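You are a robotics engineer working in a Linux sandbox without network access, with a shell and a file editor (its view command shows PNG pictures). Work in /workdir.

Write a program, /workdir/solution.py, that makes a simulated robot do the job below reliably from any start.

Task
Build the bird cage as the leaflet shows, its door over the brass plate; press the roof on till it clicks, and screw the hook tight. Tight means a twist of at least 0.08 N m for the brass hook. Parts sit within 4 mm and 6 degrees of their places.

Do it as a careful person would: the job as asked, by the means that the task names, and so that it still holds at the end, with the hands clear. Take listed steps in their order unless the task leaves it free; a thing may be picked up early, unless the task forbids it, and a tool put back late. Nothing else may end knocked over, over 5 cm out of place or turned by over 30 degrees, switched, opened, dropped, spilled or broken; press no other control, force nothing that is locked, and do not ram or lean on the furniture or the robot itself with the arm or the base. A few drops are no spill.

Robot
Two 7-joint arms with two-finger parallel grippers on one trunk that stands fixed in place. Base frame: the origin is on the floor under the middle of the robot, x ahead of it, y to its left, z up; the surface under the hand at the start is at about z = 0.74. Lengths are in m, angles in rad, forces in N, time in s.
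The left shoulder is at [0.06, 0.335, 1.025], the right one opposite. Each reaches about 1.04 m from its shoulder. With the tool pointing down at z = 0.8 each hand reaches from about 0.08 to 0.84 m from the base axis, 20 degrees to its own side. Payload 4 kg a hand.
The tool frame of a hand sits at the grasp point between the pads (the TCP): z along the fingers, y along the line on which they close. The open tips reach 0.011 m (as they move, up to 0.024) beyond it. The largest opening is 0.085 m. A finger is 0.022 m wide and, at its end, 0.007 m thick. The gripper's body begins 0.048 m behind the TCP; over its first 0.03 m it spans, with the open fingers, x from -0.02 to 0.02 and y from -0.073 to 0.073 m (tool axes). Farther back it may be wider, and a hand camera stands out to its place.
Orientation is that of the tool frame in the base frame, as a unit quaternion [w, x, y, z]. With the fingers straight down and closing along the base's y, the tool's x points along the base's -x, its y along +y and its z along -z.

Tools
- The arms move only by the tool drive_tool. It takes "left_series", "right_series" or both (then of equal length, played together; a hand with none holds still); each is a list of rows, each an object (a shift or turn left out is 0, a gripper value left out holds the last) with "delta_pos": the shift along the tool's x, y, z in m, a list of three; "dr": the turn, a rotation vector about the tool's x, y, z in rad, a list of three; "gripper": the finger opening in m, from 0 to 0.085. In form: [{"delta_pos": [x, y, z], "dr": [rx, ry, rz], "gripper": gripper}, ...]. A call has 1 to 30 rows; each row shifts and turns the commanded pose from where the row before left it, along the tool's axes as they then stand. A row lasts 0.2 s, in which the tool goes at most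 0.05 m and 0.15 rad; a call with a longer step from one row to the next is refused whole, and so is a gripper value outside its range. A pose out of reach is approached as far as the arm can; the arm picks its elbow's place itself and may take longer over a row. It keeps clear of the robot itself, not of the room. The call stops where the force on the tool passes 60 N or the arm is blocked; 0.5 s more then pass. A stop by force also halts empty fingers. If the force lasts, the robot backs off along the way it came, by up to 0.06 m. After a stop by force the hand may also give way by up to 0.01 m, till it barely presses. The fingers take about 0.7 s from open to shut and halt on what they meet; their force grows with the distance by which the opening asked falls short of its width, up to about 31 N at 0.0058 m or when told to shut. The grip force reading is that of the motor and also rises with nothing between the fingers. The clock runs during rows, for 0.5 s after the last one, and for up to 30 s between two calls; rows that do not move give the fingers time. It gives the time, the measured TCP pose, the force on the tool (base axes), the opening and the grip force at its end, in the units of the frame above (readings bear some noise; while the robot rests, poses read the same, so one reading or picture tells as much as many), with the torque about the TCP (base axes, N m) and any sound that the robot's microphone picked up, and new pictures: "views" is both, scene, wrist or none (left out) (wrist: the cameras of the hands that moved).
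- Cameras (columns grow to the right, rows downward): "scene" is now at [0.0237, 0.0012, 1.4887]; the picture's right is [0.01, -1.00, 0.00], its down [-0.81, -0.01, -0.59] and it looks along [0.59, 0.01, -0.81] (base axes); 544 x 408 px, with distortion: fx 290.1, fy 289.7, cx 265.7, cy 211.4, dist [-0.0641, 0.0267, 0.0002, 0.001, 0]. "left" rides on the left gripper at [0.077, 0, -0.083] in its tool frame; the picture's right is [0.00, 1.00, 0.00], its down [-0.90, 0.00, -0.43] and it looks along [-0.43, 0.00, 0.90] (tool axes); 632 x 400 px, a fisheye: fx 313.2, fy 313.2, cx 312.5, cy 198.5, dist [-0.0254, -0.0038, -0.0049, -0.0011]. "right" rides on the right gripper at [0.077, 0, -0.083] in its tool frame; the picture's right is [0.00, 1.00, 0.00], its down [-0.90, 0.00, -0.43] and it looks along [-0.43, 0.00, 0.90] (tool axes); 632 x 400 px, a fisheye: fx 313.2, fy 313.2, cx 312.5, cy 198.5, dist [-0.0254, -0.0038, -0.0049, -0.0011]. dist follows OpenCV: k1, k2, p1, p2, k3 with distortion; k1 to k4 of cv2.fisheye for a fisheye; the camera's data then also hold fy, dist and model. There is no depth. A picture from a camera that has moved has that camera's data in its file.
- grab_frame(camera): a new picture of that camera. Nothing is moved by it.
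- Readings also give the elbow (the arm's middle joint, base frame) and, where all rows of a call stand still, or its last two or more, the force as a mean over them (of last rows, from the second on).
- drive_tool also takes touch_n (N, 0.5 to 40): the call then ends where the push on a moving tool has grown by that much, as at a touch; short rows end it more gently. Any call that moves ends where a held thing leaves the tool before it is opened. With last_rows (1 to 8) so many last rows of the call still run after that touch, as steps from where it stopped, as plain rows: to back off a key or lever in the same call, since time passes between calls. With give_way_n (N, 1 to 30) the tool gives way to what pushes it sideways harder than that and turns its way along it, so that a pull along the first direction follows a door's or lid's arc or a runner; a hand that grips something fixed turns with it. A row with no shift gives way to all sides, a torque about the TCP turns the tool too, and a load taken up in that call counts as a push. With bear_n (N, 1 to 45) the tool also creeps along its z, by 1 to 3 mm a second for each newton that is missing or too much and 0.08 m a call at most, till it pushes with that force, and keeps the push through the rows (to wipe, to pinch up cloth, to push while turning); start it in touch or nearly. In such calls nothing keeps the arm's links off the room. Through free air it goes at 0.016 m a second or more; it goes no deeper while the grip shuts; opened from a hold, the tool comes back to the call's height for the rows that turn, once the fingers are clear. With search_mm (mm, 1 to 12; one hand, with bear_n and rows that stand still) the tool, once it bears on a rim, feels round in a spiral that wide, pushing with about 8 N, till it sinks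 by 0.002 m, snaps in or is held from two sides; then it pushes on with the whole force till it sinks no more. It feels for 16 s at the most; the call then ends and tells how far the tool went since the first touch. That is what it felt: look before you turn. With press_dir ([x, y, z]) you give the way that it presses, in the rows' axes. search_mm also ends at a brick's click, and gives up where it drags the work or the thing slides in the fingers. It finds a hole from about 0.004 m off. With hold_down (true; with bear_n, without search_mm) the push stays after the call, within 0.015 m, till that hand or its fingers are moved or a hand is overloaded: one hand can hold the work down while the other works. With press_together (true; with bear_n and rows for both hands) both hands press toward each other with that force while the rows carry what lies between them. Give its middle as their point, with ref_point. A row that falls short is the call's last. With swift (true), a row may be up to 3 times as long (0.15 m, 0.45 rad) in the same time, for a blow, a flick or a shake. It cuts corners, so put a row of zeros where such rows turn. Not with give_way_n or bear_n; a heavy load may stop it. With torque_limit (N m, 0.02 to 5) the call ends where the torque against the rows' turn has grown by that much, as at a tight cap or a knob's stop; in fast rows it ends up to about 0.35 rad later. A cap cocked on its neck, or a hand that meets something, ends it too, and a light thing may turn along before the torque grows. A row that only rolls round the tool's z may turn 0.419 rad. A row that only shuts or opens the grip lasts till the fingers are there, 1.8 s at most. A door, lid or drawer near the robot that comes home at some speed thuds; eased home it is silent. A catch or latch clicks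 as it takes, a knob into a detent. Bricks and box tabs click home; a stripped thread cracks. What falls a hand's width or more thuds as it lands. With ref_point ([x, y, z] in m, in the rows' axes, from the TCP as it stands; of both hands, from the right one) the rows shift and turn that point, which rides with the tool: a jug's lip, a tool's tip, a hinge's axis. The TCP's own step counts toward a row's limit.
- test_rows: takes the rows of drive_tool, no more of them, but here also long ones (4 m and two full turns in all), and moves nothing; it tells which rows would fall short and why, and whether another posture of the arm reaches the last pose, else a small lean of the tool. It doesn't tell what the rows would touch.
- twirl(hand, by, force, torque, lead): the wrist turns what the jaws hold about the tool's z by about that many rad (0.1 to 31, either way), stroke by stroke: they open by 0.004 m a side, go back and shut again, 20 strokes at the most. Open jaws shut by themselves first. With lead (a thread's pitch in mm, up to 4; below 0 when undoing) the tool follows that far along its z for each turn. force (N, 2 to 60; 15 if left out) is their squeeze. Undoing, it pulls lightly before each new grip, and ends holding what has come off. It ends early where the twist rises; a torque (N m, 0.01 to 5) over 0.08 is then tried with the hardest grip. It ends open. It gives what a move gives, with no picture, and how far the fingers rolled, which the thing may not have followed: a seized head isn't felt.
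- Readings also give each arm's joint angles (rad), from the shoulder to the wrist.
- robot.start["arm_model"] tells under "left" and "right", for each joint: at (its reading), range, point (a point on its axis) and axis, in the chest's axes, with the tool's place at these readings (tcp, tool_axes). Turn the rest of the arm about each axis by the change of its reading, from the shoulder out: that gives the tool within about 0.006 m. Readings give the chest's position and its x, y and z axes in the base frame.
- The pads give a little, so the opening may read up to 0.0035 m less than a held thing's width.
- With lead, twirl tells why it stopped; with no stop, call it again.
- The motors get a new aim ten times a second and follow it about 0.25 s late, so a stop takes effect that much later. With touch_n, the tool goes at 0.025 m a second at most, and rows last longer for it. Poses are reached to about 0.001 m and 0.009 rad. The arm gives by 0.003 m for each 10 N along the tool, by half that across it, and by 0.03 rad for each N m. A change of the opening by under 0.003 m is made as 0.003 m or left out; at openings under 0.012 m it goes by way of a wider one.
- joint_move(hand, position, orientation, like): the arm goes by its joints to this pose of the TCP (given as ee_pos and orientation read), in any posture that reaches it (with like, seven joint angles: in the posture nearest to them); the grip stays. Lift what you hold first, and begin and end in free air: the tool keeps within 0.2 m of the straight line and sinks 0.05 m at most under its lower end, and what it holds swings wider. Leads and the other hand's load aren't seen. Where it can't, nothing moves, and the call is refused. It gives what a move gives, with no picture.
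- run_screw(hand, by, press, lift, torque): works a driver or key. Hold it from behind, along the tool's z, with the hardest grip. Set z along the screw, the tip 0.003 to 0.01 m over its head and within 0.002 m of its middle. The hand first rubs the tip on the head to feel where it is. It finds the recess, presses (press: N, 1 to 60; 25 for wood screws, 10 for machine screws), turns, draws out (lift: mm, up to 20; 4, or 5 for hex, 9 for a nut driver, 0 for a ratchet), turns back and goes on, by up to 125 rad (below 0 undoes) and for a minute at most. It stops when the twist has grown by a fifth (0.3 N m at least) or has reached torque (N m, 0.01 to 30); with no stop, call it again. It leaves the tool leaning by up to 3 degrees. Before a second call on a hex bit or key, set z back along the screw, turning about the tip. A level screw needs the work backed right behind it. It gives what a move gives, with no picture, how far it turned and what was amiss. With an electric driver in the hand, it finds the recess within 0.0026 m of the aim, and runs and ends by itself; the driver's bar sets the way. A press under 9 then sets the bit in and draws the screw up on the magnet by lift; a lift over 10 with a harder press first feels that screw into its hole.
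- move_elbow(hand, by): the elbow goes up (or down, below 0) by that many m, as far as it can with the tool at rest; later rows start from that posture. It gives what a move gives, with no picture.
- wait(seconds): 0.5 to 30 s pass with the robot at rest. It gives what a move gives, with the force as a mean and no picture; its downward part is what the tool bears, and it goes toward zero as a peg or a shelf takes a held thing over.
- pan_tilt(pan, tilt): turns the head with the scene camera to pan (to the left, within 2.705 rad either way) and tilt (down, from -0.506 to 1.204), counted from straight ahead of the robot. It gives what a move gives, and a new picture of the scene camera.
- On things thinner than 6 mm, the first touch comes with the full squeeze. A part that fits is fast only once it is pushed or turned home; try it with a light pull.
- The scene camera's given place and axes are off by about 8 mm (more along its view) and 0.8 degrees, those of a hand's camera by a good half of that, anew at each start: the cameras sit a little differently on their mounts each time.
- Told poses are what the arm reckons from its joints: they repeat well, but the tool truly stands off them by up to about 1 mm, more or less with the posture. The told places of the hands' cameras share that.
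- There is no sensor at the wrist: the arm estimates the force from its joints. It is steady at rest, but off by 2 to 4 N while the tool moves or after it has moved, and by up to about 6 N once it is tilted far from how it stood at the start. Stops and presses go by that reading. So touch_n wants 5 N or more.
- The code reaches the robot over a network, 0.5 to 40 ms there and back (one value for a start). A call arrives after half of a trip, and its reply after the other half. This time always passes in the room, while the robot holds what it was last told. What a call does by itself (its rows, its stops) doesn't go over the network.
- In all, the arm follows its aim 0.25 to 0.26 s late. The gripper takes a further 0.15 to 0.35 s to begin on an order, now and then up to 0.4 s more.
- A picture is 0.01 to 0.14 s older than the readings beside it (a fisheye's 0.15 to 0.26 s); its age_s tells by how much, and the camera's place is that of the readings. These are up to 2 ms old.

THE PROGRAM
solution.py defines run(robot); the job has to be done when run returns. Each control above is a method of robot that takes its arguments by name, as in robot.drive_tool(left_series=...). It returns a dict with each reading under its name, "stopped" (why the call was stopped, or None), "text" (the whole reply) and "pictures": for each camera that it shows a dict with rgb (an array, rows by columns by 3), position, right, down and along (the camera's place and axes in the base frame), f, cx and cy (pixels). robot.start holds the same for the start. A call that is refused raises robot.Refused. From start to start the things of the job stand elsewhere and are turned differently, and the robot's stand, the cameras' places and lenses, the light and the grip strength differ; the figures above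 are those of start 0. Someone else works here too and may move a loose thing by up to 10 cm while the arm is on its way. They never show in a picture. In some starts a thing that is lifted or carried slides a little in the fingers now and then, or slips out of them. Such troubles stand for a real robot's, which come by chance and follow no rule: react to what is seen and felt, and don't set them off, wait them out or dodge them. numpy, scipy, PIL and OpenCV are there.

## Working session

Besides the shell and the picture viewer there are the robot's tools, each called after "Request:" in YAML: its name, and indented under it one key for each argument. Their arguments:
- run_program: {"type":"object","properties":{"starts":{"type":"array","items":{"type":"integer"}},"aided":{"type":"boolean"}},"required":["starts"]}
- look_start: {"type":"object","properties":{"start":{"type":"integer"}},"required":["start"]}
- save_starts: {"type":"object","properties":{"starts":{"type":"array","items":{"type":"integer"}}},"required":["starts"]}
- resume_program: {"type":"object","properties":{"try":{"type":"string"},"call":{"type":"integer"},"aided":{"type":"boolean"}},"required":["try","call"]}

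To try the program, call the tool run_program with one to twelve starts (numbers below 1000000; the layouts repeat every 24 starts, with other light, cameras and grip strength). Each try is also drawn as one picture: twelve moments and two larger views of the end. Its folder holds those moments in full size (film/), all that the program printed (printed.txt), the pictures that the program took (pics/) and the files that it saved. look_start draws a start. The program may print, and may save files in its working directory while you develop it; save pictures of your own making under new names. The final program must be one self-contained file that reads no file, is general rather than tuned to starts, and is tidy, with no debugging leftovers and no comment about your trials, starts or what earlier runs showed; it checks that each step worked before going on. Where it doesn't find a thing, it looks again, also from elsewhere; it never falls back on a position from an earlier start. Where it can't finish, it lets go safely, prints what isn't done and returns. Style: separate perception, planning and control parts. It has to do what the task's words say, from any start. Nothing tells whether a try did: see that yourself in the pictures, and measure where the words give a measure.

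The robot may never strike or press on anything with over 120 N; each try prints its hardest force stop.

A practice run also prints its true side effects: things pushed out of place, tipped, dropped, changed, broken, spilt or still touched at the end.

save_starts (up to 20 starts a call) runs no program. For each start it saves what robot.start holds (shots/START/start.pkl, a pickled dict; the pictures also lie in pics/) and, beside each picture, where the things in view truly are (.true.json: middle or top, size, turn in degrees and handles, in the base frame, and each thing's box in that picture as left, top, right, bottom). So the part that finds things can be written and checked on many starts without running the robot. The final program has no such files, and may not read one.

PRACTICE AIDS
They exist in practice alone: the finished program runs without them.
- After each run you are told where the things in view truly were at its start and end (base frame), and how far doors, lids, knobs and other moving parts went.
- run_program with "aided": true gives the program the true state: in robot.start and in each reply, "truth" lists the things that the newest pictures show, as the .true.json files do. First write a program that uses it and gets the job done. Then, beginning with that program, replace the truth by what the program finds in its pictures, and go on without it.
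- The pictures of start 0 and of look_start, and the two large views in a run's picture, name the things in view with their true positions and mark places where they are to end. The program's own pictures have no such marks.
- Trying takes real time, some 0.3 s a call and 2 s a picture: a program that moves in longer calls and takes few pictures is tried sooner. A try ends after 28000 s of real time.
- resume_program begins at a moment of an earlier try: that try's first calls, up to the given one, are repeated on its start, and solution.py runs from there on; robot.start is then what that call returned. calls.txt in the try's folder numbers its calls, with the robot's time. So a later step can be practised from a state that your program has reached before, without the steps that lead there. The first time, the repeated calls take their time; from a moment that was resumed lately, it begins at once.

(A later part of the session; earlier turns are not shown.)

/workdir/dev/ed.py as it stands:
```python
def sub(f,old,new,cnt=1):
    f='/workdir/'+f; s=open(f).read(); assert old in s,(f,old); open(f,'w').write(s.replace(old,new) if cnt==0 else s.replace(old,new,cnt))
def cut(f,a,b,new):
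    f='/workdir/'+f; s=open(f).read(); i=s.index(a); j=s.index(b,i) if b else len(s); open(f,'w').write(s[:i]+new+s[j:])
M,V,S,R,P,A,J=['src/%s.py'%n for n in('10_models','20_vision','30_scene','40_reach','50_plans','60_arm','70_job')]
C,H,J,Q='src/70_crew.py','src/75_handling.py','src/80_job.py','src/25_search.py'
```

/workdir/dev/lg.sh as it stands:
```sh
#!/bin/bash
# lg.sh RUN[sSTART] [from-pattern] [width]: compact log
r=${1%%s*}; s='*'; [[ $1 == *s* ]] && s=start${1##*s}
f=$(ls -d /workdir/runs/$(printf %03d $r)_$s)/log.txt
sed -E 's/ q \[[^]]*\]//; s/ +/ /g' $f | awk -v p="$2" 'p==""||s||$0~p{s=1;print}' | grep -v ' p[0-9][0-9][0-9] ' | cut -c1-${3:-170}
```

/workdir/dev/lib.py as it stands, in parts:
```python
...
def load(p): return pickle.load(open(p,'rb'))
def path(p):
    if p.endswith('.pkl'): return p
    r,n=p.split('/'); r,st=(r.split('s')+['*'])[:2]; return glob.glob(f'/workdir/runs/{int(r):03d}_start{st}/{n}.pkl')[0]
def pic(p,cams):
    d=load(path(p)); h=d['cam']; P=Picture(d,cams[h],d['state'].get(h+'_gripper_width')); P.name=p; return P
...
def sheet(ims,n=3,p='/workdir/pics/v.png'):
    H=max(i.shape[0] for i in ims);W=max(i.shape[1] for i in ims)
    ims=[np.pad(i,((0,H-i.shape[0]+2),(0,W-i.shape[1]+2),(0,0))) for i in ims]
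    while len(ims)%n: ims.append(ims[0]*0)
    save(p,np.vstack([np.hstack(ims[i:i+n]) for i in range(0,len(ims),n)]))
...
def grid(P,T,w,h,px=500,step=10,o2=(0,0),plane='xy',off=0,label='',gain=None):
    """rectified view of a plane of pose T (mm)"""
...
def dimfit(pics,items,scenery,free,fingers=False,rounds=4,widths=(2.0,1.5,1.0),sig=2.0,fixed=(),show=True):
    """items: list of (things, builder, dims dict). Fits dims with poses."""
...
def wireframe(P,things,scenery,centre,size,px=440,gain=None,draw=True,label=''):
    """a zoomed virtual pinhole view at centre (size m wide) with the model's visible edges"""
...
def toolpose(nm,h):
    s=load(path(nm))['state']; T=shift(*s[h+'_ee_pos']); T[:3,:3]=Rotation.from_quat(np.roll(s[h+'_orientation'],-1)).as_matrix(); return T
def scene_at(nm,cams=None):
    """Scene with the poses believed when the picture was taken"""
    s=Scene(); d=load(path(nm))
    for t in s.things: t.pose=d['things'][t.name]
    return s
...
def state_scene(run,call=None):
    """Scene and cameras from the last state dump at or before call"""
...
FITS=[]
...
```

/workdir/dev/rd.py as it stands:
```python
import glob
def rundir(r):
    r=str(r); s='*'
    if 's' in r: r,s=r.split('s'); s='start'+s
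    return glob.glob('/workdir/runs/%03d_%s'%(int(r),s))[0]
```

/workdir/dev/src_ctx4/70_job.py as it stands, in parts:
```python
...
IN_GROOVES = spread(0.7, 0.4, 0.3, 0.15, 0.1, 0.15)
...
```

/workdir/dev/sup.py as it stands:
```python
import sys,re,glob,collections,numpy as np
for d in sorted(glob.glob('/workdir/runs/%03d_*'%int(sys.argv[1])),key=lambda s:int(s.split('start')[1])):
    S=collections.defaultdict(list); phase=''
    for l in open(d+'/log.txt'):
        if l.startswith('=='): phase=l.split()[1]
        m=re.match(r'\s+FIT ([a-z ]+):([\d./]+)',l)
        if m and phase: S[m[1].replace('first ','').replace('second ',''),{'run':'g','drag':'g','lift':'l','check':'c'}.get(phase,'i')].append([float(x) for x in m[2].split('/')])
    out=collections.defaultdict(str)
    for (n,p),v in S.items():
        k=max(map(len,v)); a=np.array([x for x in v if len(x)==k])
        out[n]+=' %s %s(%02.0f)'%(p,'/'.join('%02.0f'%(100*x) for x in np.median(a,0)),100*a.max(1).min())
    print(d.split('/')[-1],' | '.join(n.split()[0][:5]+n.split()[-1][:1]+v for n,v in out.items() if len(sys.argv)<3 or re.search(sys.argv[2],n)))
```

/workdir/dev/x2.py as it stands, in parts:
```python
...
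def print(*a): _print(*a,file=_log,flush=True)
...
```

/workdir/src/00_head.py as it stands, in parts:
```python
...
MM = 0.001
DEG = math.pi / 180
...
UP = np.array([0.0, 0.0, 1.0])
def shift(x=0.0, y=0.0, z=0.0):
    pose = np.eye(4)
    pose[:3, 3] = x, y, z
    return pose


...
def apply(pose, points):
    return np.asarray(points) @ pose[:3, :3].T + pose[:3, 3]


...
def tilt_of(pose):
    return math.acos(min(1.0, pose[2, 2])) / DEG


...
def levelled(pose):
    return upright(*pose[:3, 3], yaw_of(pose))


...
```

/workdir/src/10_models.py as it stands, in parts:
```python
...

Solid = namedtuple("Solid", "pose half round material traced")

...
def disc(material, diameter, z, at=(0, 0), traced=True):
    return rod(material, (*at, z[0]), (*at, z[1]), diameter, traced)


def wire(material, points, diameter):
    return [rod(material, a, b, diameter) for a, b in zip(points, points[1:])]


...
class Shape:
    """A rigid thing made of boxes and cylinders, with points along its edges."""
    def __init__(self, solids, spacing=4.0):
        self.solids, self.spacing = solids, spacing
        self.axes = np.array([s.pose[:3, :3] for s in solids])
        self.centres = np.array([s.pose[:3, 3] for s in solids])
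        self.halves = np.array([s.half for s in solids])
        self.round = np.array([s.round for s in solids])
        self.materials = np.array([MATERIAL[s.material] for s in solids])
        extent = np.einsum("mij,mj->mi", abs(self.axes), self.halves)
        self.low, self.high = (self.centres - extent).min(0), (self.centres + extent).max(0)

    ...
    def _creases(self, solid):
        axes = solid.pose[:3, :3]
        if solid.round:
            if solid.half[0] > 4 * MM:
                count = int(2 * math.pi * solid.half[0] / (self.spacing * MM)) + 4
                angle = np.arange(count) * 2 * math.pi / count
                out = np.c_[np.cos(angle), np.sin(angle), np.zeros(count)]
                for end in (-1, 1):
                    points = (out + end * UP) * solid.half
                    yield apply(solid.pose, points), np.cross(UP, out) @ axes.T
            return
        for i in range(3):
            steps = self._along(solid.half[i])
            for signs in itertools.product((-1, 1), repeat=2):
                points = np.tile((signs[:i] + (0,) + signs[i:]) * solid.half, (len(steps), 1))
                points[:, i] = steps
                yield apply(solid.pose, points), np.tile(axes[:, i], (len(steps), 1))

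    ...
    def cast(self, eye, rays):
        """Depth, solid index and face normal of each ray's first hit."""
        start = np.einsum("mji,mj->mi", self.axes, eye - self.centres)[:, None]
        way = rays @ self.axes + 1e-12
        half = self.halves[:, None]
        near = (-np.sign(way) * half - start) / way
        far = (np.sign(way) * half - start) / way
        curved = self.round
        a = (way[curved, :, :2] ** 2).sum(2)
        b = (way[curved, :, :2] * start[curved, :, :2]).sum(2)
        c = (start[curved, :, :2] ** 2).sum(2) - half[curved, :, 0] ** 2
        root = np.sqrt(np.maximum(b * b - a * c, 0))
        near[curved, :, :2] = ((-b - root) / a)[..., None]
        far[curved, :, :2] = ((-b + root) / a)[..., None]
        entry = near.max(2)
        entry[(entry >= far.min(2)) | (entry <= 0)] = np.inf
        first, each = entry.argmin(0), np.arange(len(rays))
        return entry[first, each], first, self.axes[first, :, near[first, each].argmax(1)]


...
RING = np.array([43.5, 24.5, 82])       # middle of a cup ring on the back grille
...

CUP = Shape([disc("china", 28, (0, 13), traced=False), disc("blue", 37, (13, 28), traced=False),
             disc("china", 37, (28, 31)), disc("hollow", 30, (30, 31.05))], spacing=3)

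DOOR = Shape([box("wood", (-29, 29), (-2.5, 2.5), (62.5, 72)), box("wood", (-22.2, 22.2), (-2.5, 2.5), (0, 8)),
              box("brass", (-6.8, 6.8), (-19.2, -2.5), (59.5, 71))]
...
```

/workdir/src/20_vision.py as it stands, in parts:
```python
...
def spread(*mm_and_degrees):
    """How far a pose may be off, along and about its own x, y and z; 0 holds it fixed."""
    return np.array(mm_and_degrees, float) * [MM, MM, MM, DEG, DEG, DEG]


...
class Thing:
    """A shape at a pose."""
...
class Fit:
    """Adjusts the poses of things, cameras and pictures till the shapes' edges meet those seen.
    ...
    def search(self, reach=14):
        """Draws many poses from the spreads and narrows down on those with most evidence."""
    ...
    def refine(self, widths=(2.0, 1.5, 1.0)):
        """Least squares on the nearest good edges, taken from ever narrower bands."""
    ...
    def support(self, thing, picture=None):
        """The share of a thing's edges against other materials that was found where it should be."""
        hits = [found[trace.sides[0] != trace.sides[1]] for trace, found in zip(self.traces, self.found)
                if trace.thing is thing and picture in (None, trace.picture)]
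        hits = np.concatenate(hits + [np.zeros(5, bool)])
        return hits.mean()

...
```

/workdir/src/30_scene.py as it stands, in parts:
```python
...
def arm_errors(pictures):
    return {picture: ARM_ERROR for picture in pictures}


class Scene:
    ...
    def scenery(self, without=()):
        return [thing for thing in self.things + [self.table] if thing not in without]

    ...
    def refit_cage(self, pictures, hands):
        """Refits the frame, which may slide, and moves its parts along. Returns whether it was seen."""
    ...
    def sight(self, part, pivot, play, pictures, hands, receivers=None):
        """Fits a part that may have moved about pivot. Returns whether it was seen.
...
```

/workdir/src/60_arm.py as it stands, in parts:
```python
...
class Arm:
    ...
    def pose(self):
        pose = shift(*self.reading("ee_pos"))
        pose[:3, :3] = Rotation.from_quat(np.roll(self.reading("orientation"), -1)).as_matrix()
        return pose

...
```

```bash
cd /workdir; cat > dev/t1.py <<'EOF'
exec(open('/workdir/dev/lib.py').read())
ims=[]
for nm,side in (('28s0/p095',1),('28s0/p105',-1),('28s1/p119',1),('28s1/p136',-1)):
    _,cams=state_scene(nm.split('/')[0]); s=scene_at(nm); P=pic(nm,cams)
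    ims.append(wireframe(P,[s.back],s.scenery(),apply(s.back.pose,RING*(side,1,1)*MM),0.06,370,draw=False))
for nm,side in (('28s0/p094',1),('28s0/p111',-1),('28s1/p118',1),('28s1/p135',-1)):
    _,cams=state_scene(nm.split('/')[0]); s=scene_at(nm); P=pic(nm,cams)
    ims.append(grid(P,s.back.pose@shift(*RING*(side,1,1)*MM)@shift(z=.002),56,56,370,5,label=nm))
for nm,k in (('28s0/p105',0),('28s0/p106',0),('28s1/p129',0),('28s1/p130',0)):
    _,cams=state_scene(nm.split('/')[0]); s=scene_at(nm); P=pic(nm,cams)
    ims.append(wireframe(P,[s.back],s.scenery(),apply(s.cups[k].pose,(0,0,.015)),0.06,370,draw=False))
sheet(ims,4)
EOF
python3 dev/t1.py
```

```text
(no output)
```

View /workdir/pics/v.png

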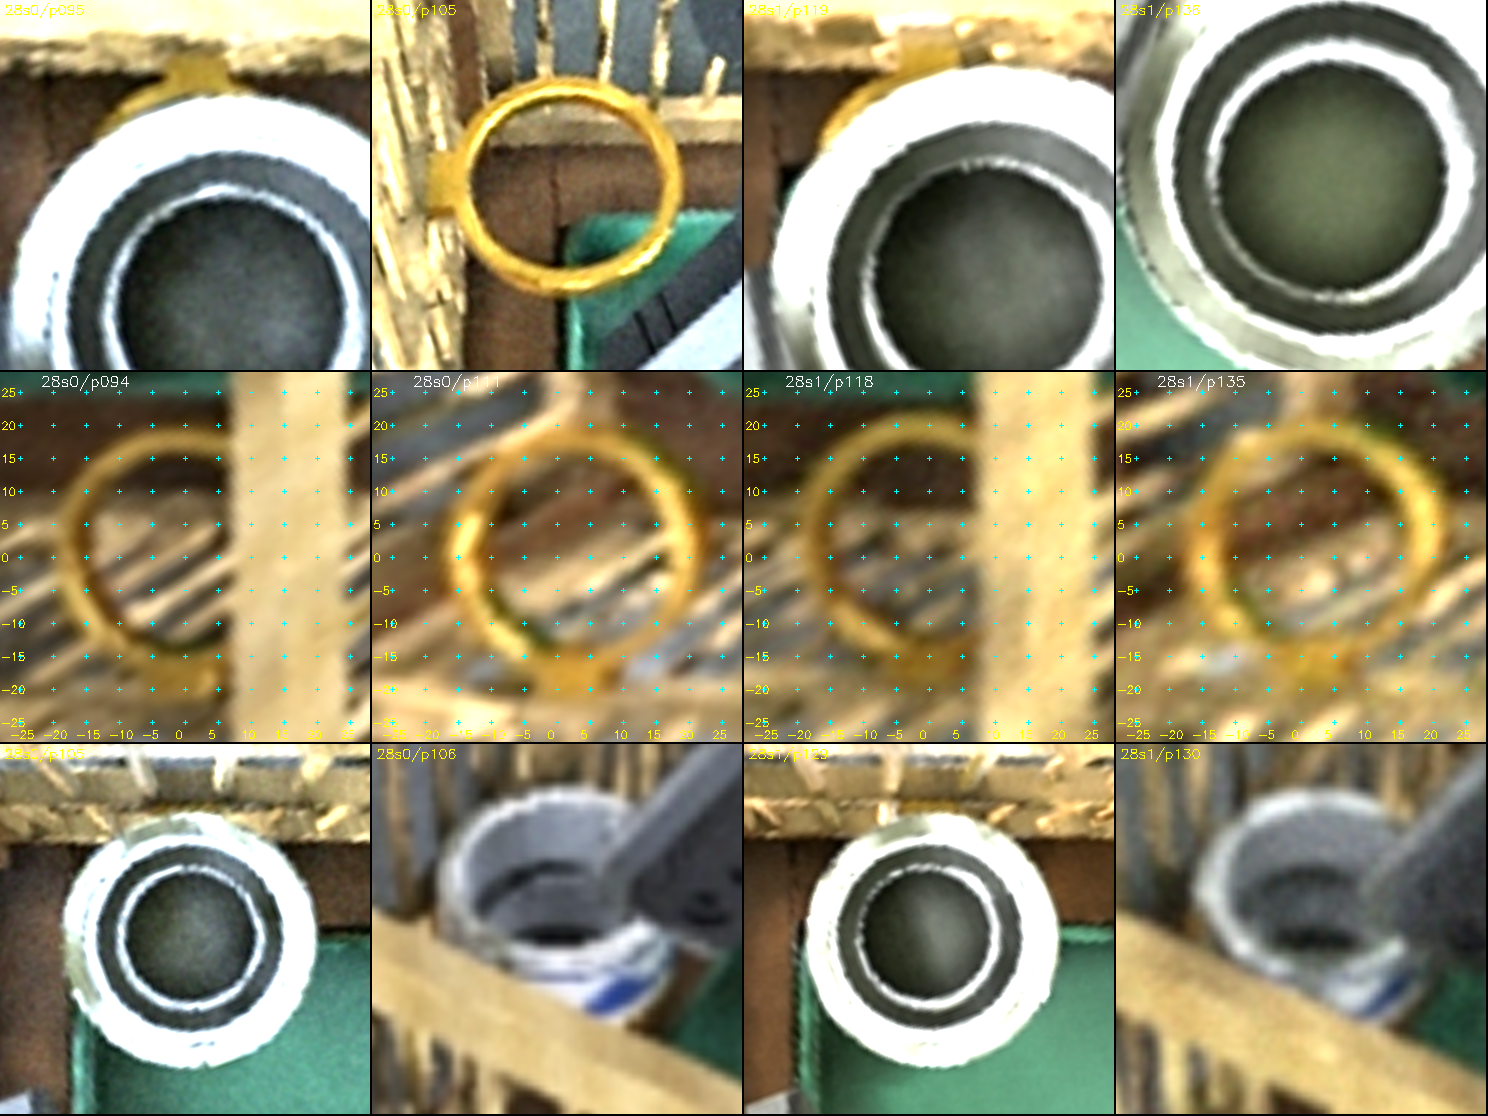

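```bash
cd /workdir; cat > dev/t2.py <<'EOF'
exec(open('/workdir/dev/lib.py').read())
np.set_printoptions(precision=1)
for run,ks in (('28s1',range(180,217)),):
  for k in ks:
    d=load(path(run+'/p%03d'%k)); s=scene_at(run+'/p%03d'%k)
    if 'cup' not in d['tag'] or d['cam']=='left': continue
    cup=s.cups['second' in d['tag']]; mid=apply(cup.pose,(0,0,.0155))
    t=min([t for t in d['truth'] if 'cup' in t['name']],key=lambda t:np.linalg.norm(t['centre']-mid))
    b=[t for t in d['truth'] if 'back' in t['name']][0]
    print(k,d['tag'][:5],'est-true',(mid-t['centre'])*1000,'tilt true',t['tilt'],'est %.0f'%tilt_of(cup.pose),t['centre'],'back',b['centre'],b['tilt'],'ring est',apply(s.back.pose,RING*(-1,1,1)*MM)*1000)
EOF
python3 dev/t2.py;  dev/lg.sh 28s1 "does not go in" 190 | awk '/== run perch/{n++} n<1' | grep -E "touch_n': 6|LOWERED" | cut -c1-130
```

```text
180 lift  est-true [-0.4 -0.  -0.3] tilt true 0 est 0 [0.573, -0.216, 0.959] back [0.689, -0.021, 0.844] 0 ring est [684.7 -63.5 850.9]
181 carry est-true [-0.6 -0.4 -2. ] tilt true 0 est 0 [0.679, -0.063, 0.962] back [0.689, -0.021, 0.844] 0 ring est [684.7 -63.5 850.9]
183 inser est-true [-1.  -0.9 -2.8] tilt true 0 est 0 [0.68, -0.063, 0.886] back [0.689, -0.021, 0.844] 0 ring est [684.  -64.6 850.9]
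185 inser est-true [-0.9 -1.  -1.5] tilt true 0 est 0 [0.685, -0.064, 0.874] back [0.689, -0.021, 0.844] 0 ring est [684.3 -64.6 850.7]
187 inser est-true [-1.5 -0.7 -1.8] tilt true 1 est 0 [0.686, -0.064, 0.873] back [0.689, -0.021, 0.844] 0 ring est [684.6 -64.9 850.4]
189 inser est-true [-0.8 -0.6 -2.3] tilt true 2 est 1 [0.685, -0.064, 0.876] back [0.689, -0.021, 0.844] 0 ring est [684.5 -64.9 850.2]
191 inser est-true [-1.3 -0.8 -2. ] tilt true 1 est 0 [0.686, -0.064, 0.873] back [0.689, -0.021, 0.844] 0 ring est [684.6 -64.8 850. ]
193 inser est-true [-1.  -1.4 -1.6] tilt true 1 est 0 [0.686, -0.064, 0.875] back [0.689, -0.021, 0.844] 0 ring est [684.5 -64.8 849.9]
195 inser est-true [-1.2 -0.9 -2.5] tilt true 1 est 0 [0.685, -0.064, 0.873] back [0.689, -0.021, 0.844] 0 ring est [684.5 -64.6 849.7]
197 inser est-true [-0.8 -0.2 -1.6] tilt true 1 est 0 [0.686, -0.065, 0.873] back [0.689, -0.021, 0.844] 0 ring est [684.8 -64.7 849.6]
199 inser est-true [-0.6 -0.7 -2.7] tilt true 1 est 0 [0.685, -0.065, 0.873] back [0.689, -0.021, 0.844] 0 ring est [684.6 -64.9 849.5]
201 inser est-true [-0.8 -0.4 -3. ] tilt true 1 est 1 [0.685, -0.065, 0.876] back [0.689, -0.021, 0.844] 0 ring est [684.7 -65.  849.4]
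203 inser est-true [-0.8 -1.  -2.5] tilt true 1 est 0 [0.686, -0.064, 0.873] back [0.689, -0.021, 0.844] 0 ring est [684.8 -65.  849.4]
205 inser est-true [-1.1 -0.7 -2.5] tilt true 1 est 1 [0.686, -0.063, 0.873] back [0.689, -0.021, 0.844] 0 ring est [684.8 -64.8 849.3]
207 inser est-true [-1.4 -0.7 -1.5] tilt true 1 est 0 [0.686, -0.064, 0.872] back [0.689, -0.021, 0.844] 0 ring est [684.6 -64.9 849.3]
209 inser est-true [-1.2 -0.8 -2.4] tilt true 1 est 1 [0.686, -0.063, 0.876] back [0.689, -0.021, 0.844] 0 ring est [684.9 -65.  849.3]
211 inser est-true [-0.9 -0.6 -2.2] tilt true 2 est 0 [0.685, -0.064, 0.872] back [0.689, -0.021, 0.844] 0 ring est [684.7 -64.9 849.2]
213 inser est-true [-0.8 -0.6 -2.9] tilt true 2 est 0 [0.685, -0.064, 0.873] back [0.689, -0.021, 0.844] 0 ring est [684.9 -64.9 849.1]
215 check est-true [-1.1 -0.6 -2.1] tilt true 0 est 1 [0.685, -0.064, 0.857] back [0.689, -0.021, 0.844] 0 ring est [684.8 -65.  849.1]
 #624 r drive 6 {'touch_n': 6} [0.5684, -0.2222, 0.8237] F [-1.0, 2.7, 2.6] [-0.44, -0.09, -0.2] w 0.0367 ey -0.24 t 1135.5
 #626 r drive 6 {'touch_n': 6} [0.5682, -0.2225, 0.7815] F [-0.6, 1.0, 3.6] [-0.34, -0.12, -0.01] w 0.0367 ey -0.24 t 1139.8
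 LOWERED True [ 54.03 178.51 -101.16 0.13 -0.12 95.16]
 #684 r drive 8 {'touch_n': 6} [0.6727, -0.059, 0.8884] F [-1.2, 2.7, 3.3] [-0.14, 0.05, -0.25] w 0.0367 ey -0.20 t 1258.6
 LOWERED False [-0.36 -0.6 8.39 -0.15 0.73 -0.28]
 #695 r drive 9 {'touch_n': 6} [0.6726, -0.0591, 0.8884] F [-0.2, 1.8, 3.2] [-0.21, 0.1, -0.27] w 0.0367 ey -0.21 t 1271.2
 LOWERED False [-0.16 -0.31 8.51 -0.11 0.65 0.06]
 #716 r drive 8 {'touch_n': 6} [0.6717, -0.0598, 0.8884] F [-0.9, 2.3, 3.8] [-0.02, 0.05, -0.23] w 0.0367 ey -0.21 t 1294.3
 LOWERED False [ 0.6 0.56 7.86 0.16 0.82 -0.31]
 #737 r drive 8 {'touch_n': 6} [0.6736, -0.0588, 0.889] F [-2.0, 1.3, 3.5] [-0.17, -0.15, -0.12] w 0.0367 ey -0.21 t 1316.8
 LOWERED False [-0.39 -1.39 8.84 -0.34 -0.11 0.32]
 #753 r drive 8 {'touch_n': 6} [0.6714, -0.0592, 0.8831] F [-1.0, 1.9, 4.1] [-0.09, 0.16, -0.04] w 0.0367 ey -0.20 t 1334.4
 #754 r drive 4 {'touch_n': 6} [0.6719, -0.0595, 0.8801] F [-3.3, 1.1, 7.4] [-0.04, -0.21, -0.06] w 0.0367 ey -0.20 t 1335.7
 LOWERED True [ 0.98 -0.25 -0.17 -0.6 -0.08 0.28]
```

```bash
cd /workdir
python3 - <<'EOF'
exec(open('dev/ed.py').read())
sub(M,'Solid = namedtuple("Solid", "pose half round material traced")','Solid = namedtuple("Solid", "pose half round material traced bore", defaults=[0.0])')
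sub(M,'''def wire(material''','''def tube(material, diameter, bore, z, traced=True):
    return disc(material, diameter, z, traced=traced)._replace(bore=bore * MM / 2)


def wire(material''')
sub(M,'''        self.materials = np.array''','''        self.bores = np.array([s.bore for s in solids])
        self.materials = np.array''')
cut(M,'''            if solid.half[0] > 4 * MM:''','''            return
''','''            for radius, end in itertools.product((solid.half[0], solid.bore), (-1, 1)):
                if radius > 4 * MM:
                    count = int(2 * math.pi * radius / (self.spacing * MM)) + 4
                    angle = np.arange(count) * 2 * math.pi / count
                    out = np.c_[np.cos(angle), np.sin(angle), np.zeros(count)]
                    yield apply(solid.pose, out * radius + end * solid.half[2] * UP), np.cross(UP, out) @ axes.T
''')
cut(M,'''        c = (start[curved''','''        entry[(entry >=''','''        c = (start[curved, :, :2] ** 2).sum(2)
        outer, inner = (np.sqrt(np.maximum(b * b - a * (c - radii[curved, None] ** 2), 0))
                        for radii in (self.halves[:, 0], self.bores))
        in_bore = abs(a * np.maximum(near[curved, :, 2], (-b - outer) / a) + b) < inner
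        near[curved, :, :2] = (np.where(in_bore, inner - b, -b - outer) / a)[..., None]
        far[curved, :, :2] = ((outer - b) / a)[..., None]
        entry = near.max(2)
''')
EOF
sed -n '/sd=np.sqrt/,/^def wireframe/p' dev/lib.py
cat > dev/t1.py <<'EOF'
exec(open('/workdir/dev/lib.py').read())
def cup(D=37,top=31,bore=31,step=14,low=24,floor=3,foot=30,sh=11):
    return Shape([tube("china",foot,low,(0,step-1)),disc("hollow",low,(1,floor)),tube("hollow",bore,low,(step-1,step)),tube("china",D,bore,(sh,top)),tube("blue",D+.2,D-1,(sh+1,top-3),traced=False)],spacing=3)
ims=[]
for run,ks,i in (('28s0',(90,91),0),('28s0',(107,108),1),('28s1',(114,115),0),('28s1',(131,132),1),('28s1',(178,179),1),('28s0',(105,106),0),('28s0',(122,123),1),('28s1',(129,130),0),('28s1',(215,216),1)):
    _,cams=state_scene(run); P=[pic('%s/p%03d'%(run,k),cams) for k in ks]; s=scene_at('%s/p%03d'%(run,ks[-1])); c=s.cups[i]; c.pose=levelled(c.pose)
    print(run,ks,[p.data['tag'] for p in P])
    d=dict(D=37,top=31,bore=31,step=14,low=24,floor=3,foot=30,sh=11); c.shape=cup(**d)
    on_table=c.pose[2,3]<.75; hands=[] if on_table else [Thing('h',P[0].pads,P[0].tool)]
    free={c:spread(3,3,2,0,0,0),**arm_errors(P)}
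    Fit(P,[c],s.scenery()+hands,free).search().refine()
    fit=dimfit(P,[([c],cup,d)],s.scenery()+hands,free,fixed=('top','D'),sig=1.5)
    for p in P: ims.append(wireframe(p,[c],s.scenery(),apply(c.pose,(0,0,.015)),0.055,245))
sheet(ims,6)
EOF
python3 dev/t1.py
```

```text
    sd=np.sqrt(np.diag(np.linalg.inv(H)))[n:]*sig
    for th,b,d in items:
        s=b(**d)
        for t in th: t.shape=s
    if show: print(' '.join(f'{k}={items[i][2][k]:.1f}({s:.1f})' for (i,k),s in zip(keys,sd)),' rms',np.sqrt((wt*m*m).sum()/wt.sum()).round(2))
    return fit.refine((1.0,0.8))
def wireframe(P,things,scenery,centre,size,px=440,gain=None,draw=True,label=''):
28s0 (90, 91) ['run first seed cup', 'run first seed cup']
bore=31.1(0.3) step=13.6(1.1) low=23.3(0.6) floor=2.8(1.5) foot=30.0(1.5) sh=11.0(1.5)  rms 0.29
28s0 (107, 108) ['run second seed cup', 'run second seed cup']
bore=31.0(0.3) step=13.7(1.2) low=24.8(0.8) floor=3.2(1.5) foot=30.0(1.5) sh=11.0(1.5)  rms 0.25
28s1 (114, 115) ['run first seed cup', 'run first seed cup']
bore=31.1(0.3) step=13.3(1.1) low=23.2(0.6) floor=2.8(1.5) foot=30.0(1.5) sh=11.0(1.5)  rms 0.29
28s1 (131, 132) ['run second seed cup', 'run second seed cup']
bore=30.9(0.3) step=14.9(0.7) low=23.7(0.5) floor=2.4(1.1) foot=30.0(1.5) sh=11.1(1.4)  rms 0.31
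28s1 (178, 179) ['run second seed cup', 'run second seed cup']
bore=30.8(0.3) step=15.1(0.8) low=23.8(0.5) floor=2.5(1.2) foot=30.0(1.5) sh=11.0(1.5)  rms 0.31
28s0 (105, 106) ['check first seed cup', 'check first seed cup']
bore=30.1(0.2) step=16.5(0.6) low=23.7(0.7) floor=3.8(0.9) foot=30.0(1.5) sh=11.0(1.5)  rms 0.32
28s0 (122, 123) ['check second seed cup', 'check second seed cup']
bore=30.6(0.3) step=15.7(1.1) low=23.6(0.5) floor=3.0(1.5) foot=30.0(1.5) sh=11.0(1.5)  rms 0.29
28s1 (129, 130) ['check first seed cup', 'check first seed cup']
bore=30.2(0.2) step=16.3(0.7) low=22.9(0.5) floor=3.9(0.9) foot=30.0(1.5) sh=11.0(1.5)  rms 0.34
28s1 (215, 216) ['check second seed cup', 'check second seed cup']
bore=30.7(0.3) step=16.1(0.6) low=23.5(0.4) floor=3.7(1.0) foot=30.0(1.5) sh=11.1(1.4)  rms 0.31
```

View /workdir/pics/v.png

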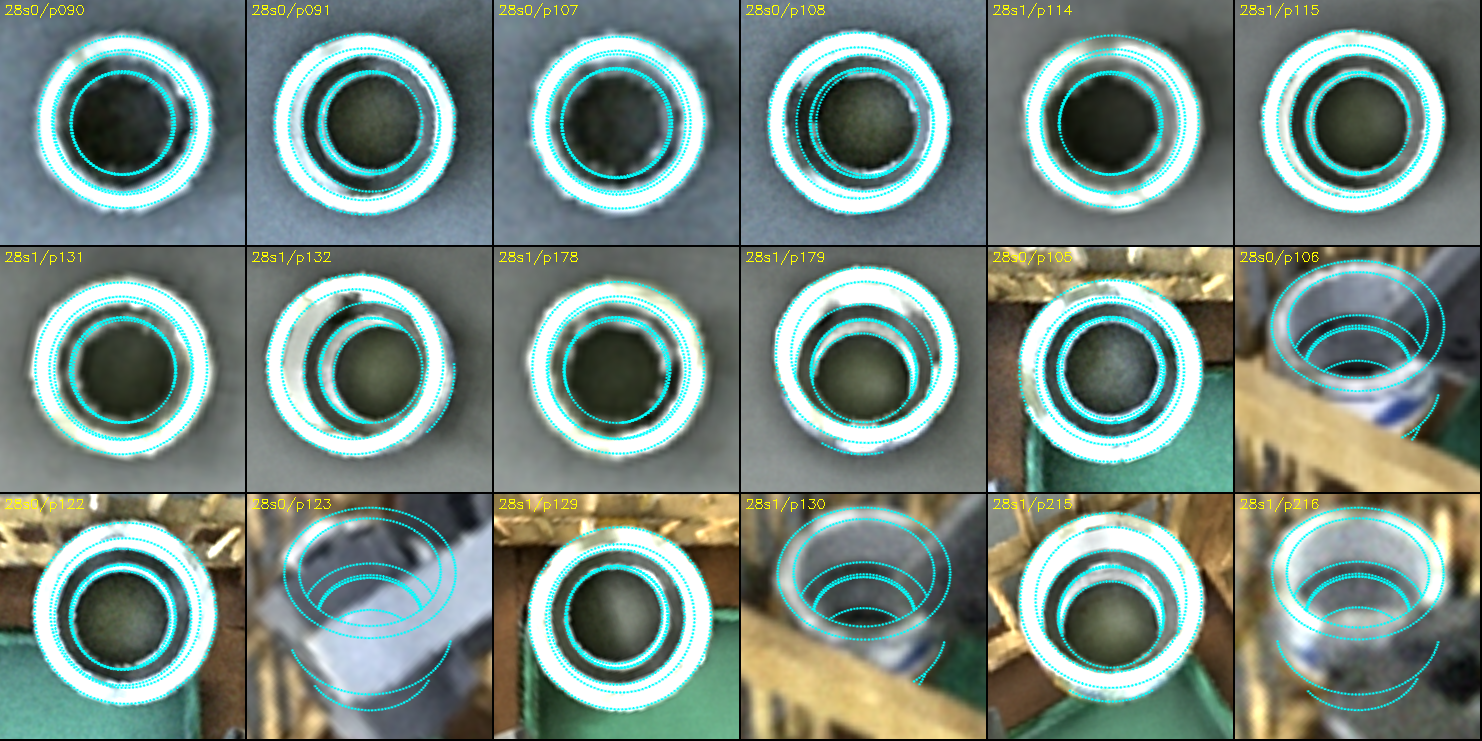

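```bash
cd /workdir; python3 - <<'EOF'
exec(open('dev/ed.py').read())
cut(M,'CUP = Shape(','DOOR = Shape(','''CUP = Shape([tube("china", 30, 23.6, (0, 15.8)), disc("hollow", 23.6, (1, 3.3)), tube("hollow", 30.6, 23.7, (15.8, 16)),
             tube("china", 37, 30.6, (13, 31)), tube("blue", 37.2, 36, (14, 28), traced=False)], spacing=3)

''')
EOF
cat > dev/t2.py <<'EOF'
exec(open('/workdir/dev/lib.py').read())
np.set_printoptions(precision=1)
SL=spread(3,0.8,3,1,3,1)
for run,ks in (('28s1',[117,119,121,123,125,134,136,138,140,142,144,148,152,156,181,185,191,213]),('28s0',[93,95,97,101,110,112,116])):
  _,cams=state_scene(run)
  for k in ks:
    P=[pic(run+'/p%03d'%j,cams) for j in (k,k+1)]; d=P[0].data; s=scene_at(run+'/p%03d'%k)
    cup=s.cups['second' in d['tag']]; T=toolpose(run+'/p%03d'%k,'right'); hand=Thing('h',P[0].pads,T)
    s.holders[s.frame]=[s.pan,*s.sides,s.back]; s.refit_cage(P,[hand])
    ok=s.sight(cup,T,SL,P,[hand],{s.back:IN_GROOVES}); mid=apply(cup.pose,(0,0,.0155))
    t=min([t for t in d['truth'] if 'cup' in t['name']],key=lambda t:np.linalg.norm(t['centre']-mid))
    f=FITS[-1]; g=f.targets[0]
    print(k,d['tag'][:5],ok,'est-true',(mid-t['centre'])*1000,'tilt true',t['tilt'],'est %.1f'%tilt_of(cup.pose),cup.pose[:2,2]/DEG,'sup %.2f %.2f'%(f.support(g,P[0]),f.support(g,P[1])))
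EOF
python3 dev/t2.py
```

```text
117 carry True est-true [-1.8  0.1 -0.7] tilt true 1 est 0.9 [-0.5  0.8] sup 0.93 0.35
119 carry True est-true [-1.7  0.2 -1.4] tilt true 3 est 2.7 [2.  1.8] sup 0.93 0.40
121 inser True est-true [-1.4 -0.4 -1.5] tilt true 3 est 2.3 [1.7 1.5] sup 0.87 0.81
123 inser True est-true [-1.  -0.6 -1.4] tilt true 5 est 3.5 [3.2 1.4] sup 0.81 0.76
125 inser True est-true [-1.7 -1.6 -1.5] tilt true 5 est 3.5 [3.4 1. ] sup 0.82 0.59
134 carry True est-true [-1.2 -0.1 -1. ] tilt true 1 est 0.4 [0.  0.4] sup 0.92 0.00
136 carry True est-true [-0.9  0.  -1.7] tilt true 0 est 0.9 [-0.7  0.5] sup 0.91 0.08
138 inser True est-true [-0.7 -0.6 -2.2] tilt true 0 est 1.0 [-0.9  0.5] sup 0.94 0.57
140 inser True est-true [-0.9 -0.5 -1.7] tilt true 1 est 1.4 [-1.3 -0.6] sup 0.91 0.33
142 inser True est-true [-0.9  0.3 -1.9] tilt true 1 est 1.7 [-1.6 -0.4] sup 0.87 0.38
144 inser True est-true [-1.2  0.2 -2.6] tilt true 7 est 7.5 [-7.3  1.6] sup 0.93 0.50
148 inser True est-true [-1.8 -0.4 -2.7] tilt true 9 est 6.1 [6.  0.6] sup 0.83 0.00
152 inser True est-true [-1.8 -0.5 -1.7] tilt true 9 est 5.3 [5.3 0.6] sup 0.75 0.00
156 inser True est-true [-1.3 -0.9 -2.9] tilt true 9 est 5.6 [5.5 0.3] sup 0.76 0.00
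181 carry True est-true [-1.1 -0.9 -1. ] tilt true 0 est 1.0 [-0.9  0.4] sup 0.93 0.00
185 inser True est-true [-1.2 -0.8 -1. ] tilt true 0 est 0.8 [-0.7  0.4] sup 0.91 0.36
191 inser True est-true [-1.3 -0.7 -1. ] tilt true 1 est 1.2 [-1.1  0.3] sup 0.90 0.36
213 inser True est-true [-1.  -0.7 -2.3] tilt true 2 est 1.6 [-0.5  1.5] sup 0.89 0.36
93 carry True est-true [-1.1 -0.  -1.9] tilt true 0 est 0.5 [0.4 0.3] sup 0.94 0.52
95 carry True est-true [-1.  -0.3 -2. ] tilt true 5 est 4.3 [4.1 1.2] sup 0.94 0.42
97 inser True est-true [-1.2 -0.9 -2. ] tilt true 5 est 4.1 [3.8 1.5] sup 0.90 0.68
101 inser True est-true [-0.9 -0.9 -2.3] tilt true 6 est 4.7 [4.5 1.4] sup 0.89 0.71
110 carry True est-true [-1.  -1.1 -0.9] tilt true 1 est 1.0 [-0.4  1. ] sup 0.92 0.31
112 carry True est-true [-0.8 -1.4 -0.6] tilt true 1 est 0.4 [0.2 0.4] sup 0.93 0.44
116 inser True est-true [-0.7 -0.9 -2.6] tilt true 0 est 0.7 [-0.6  0.1] sup 0.89 0.00
```

```bash
cd /workdir && ls && ls src dev && wc -l src/*.py
```

```text
dev
pics
runs
shots
solution.py
src
start0
tab.py
dev:
_st.py
aid.py
ba.py
build.py
c1.py
c2.py
cal0.pkl
cams0.pkl
debug.py
e1.py
e10.py
e11.py
e2.py
e3.py
e4.py
e5.py
e6.py
e7.py
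e8.py
e9.py
ed.py
f1.py
f10.py
f11.py
f12.py
f13.py
f2.py
f3.py
f4.py
f5.py
f6.py
f7.py
f8.py
f9.py
kin.py
lg.sh
lib.py
meas.py
mkres.py
ov.py
p1.py
p2.py
rd.py
res.py
s1.py
s2.py
s3.py
s4.py
sol_28.py
src_ctx4
sum.sh
sup.py
t1.py
t2.py
truth.py
view.py
x2.py
xlib.py

src:
00_head.py
10_models.py
20_vision.py
25_search.py
30_scene.py
40_reach.py
50_plans.py
60_arm.py
70_crew.py
75_handling.py
80_job.py
   93 src/00_head.py
  263 src/10_models.py
  315 src/20_vision.py
   88 src/25_search.py
  170 src/30_scene.py
   95 src/40_reach.py
  256 src/50_plans.py
  149 src/60_arm.py
  146 src/70_crew.py
  202 src/75_handling.py
  146 src/80_job.py
 1923 total
```

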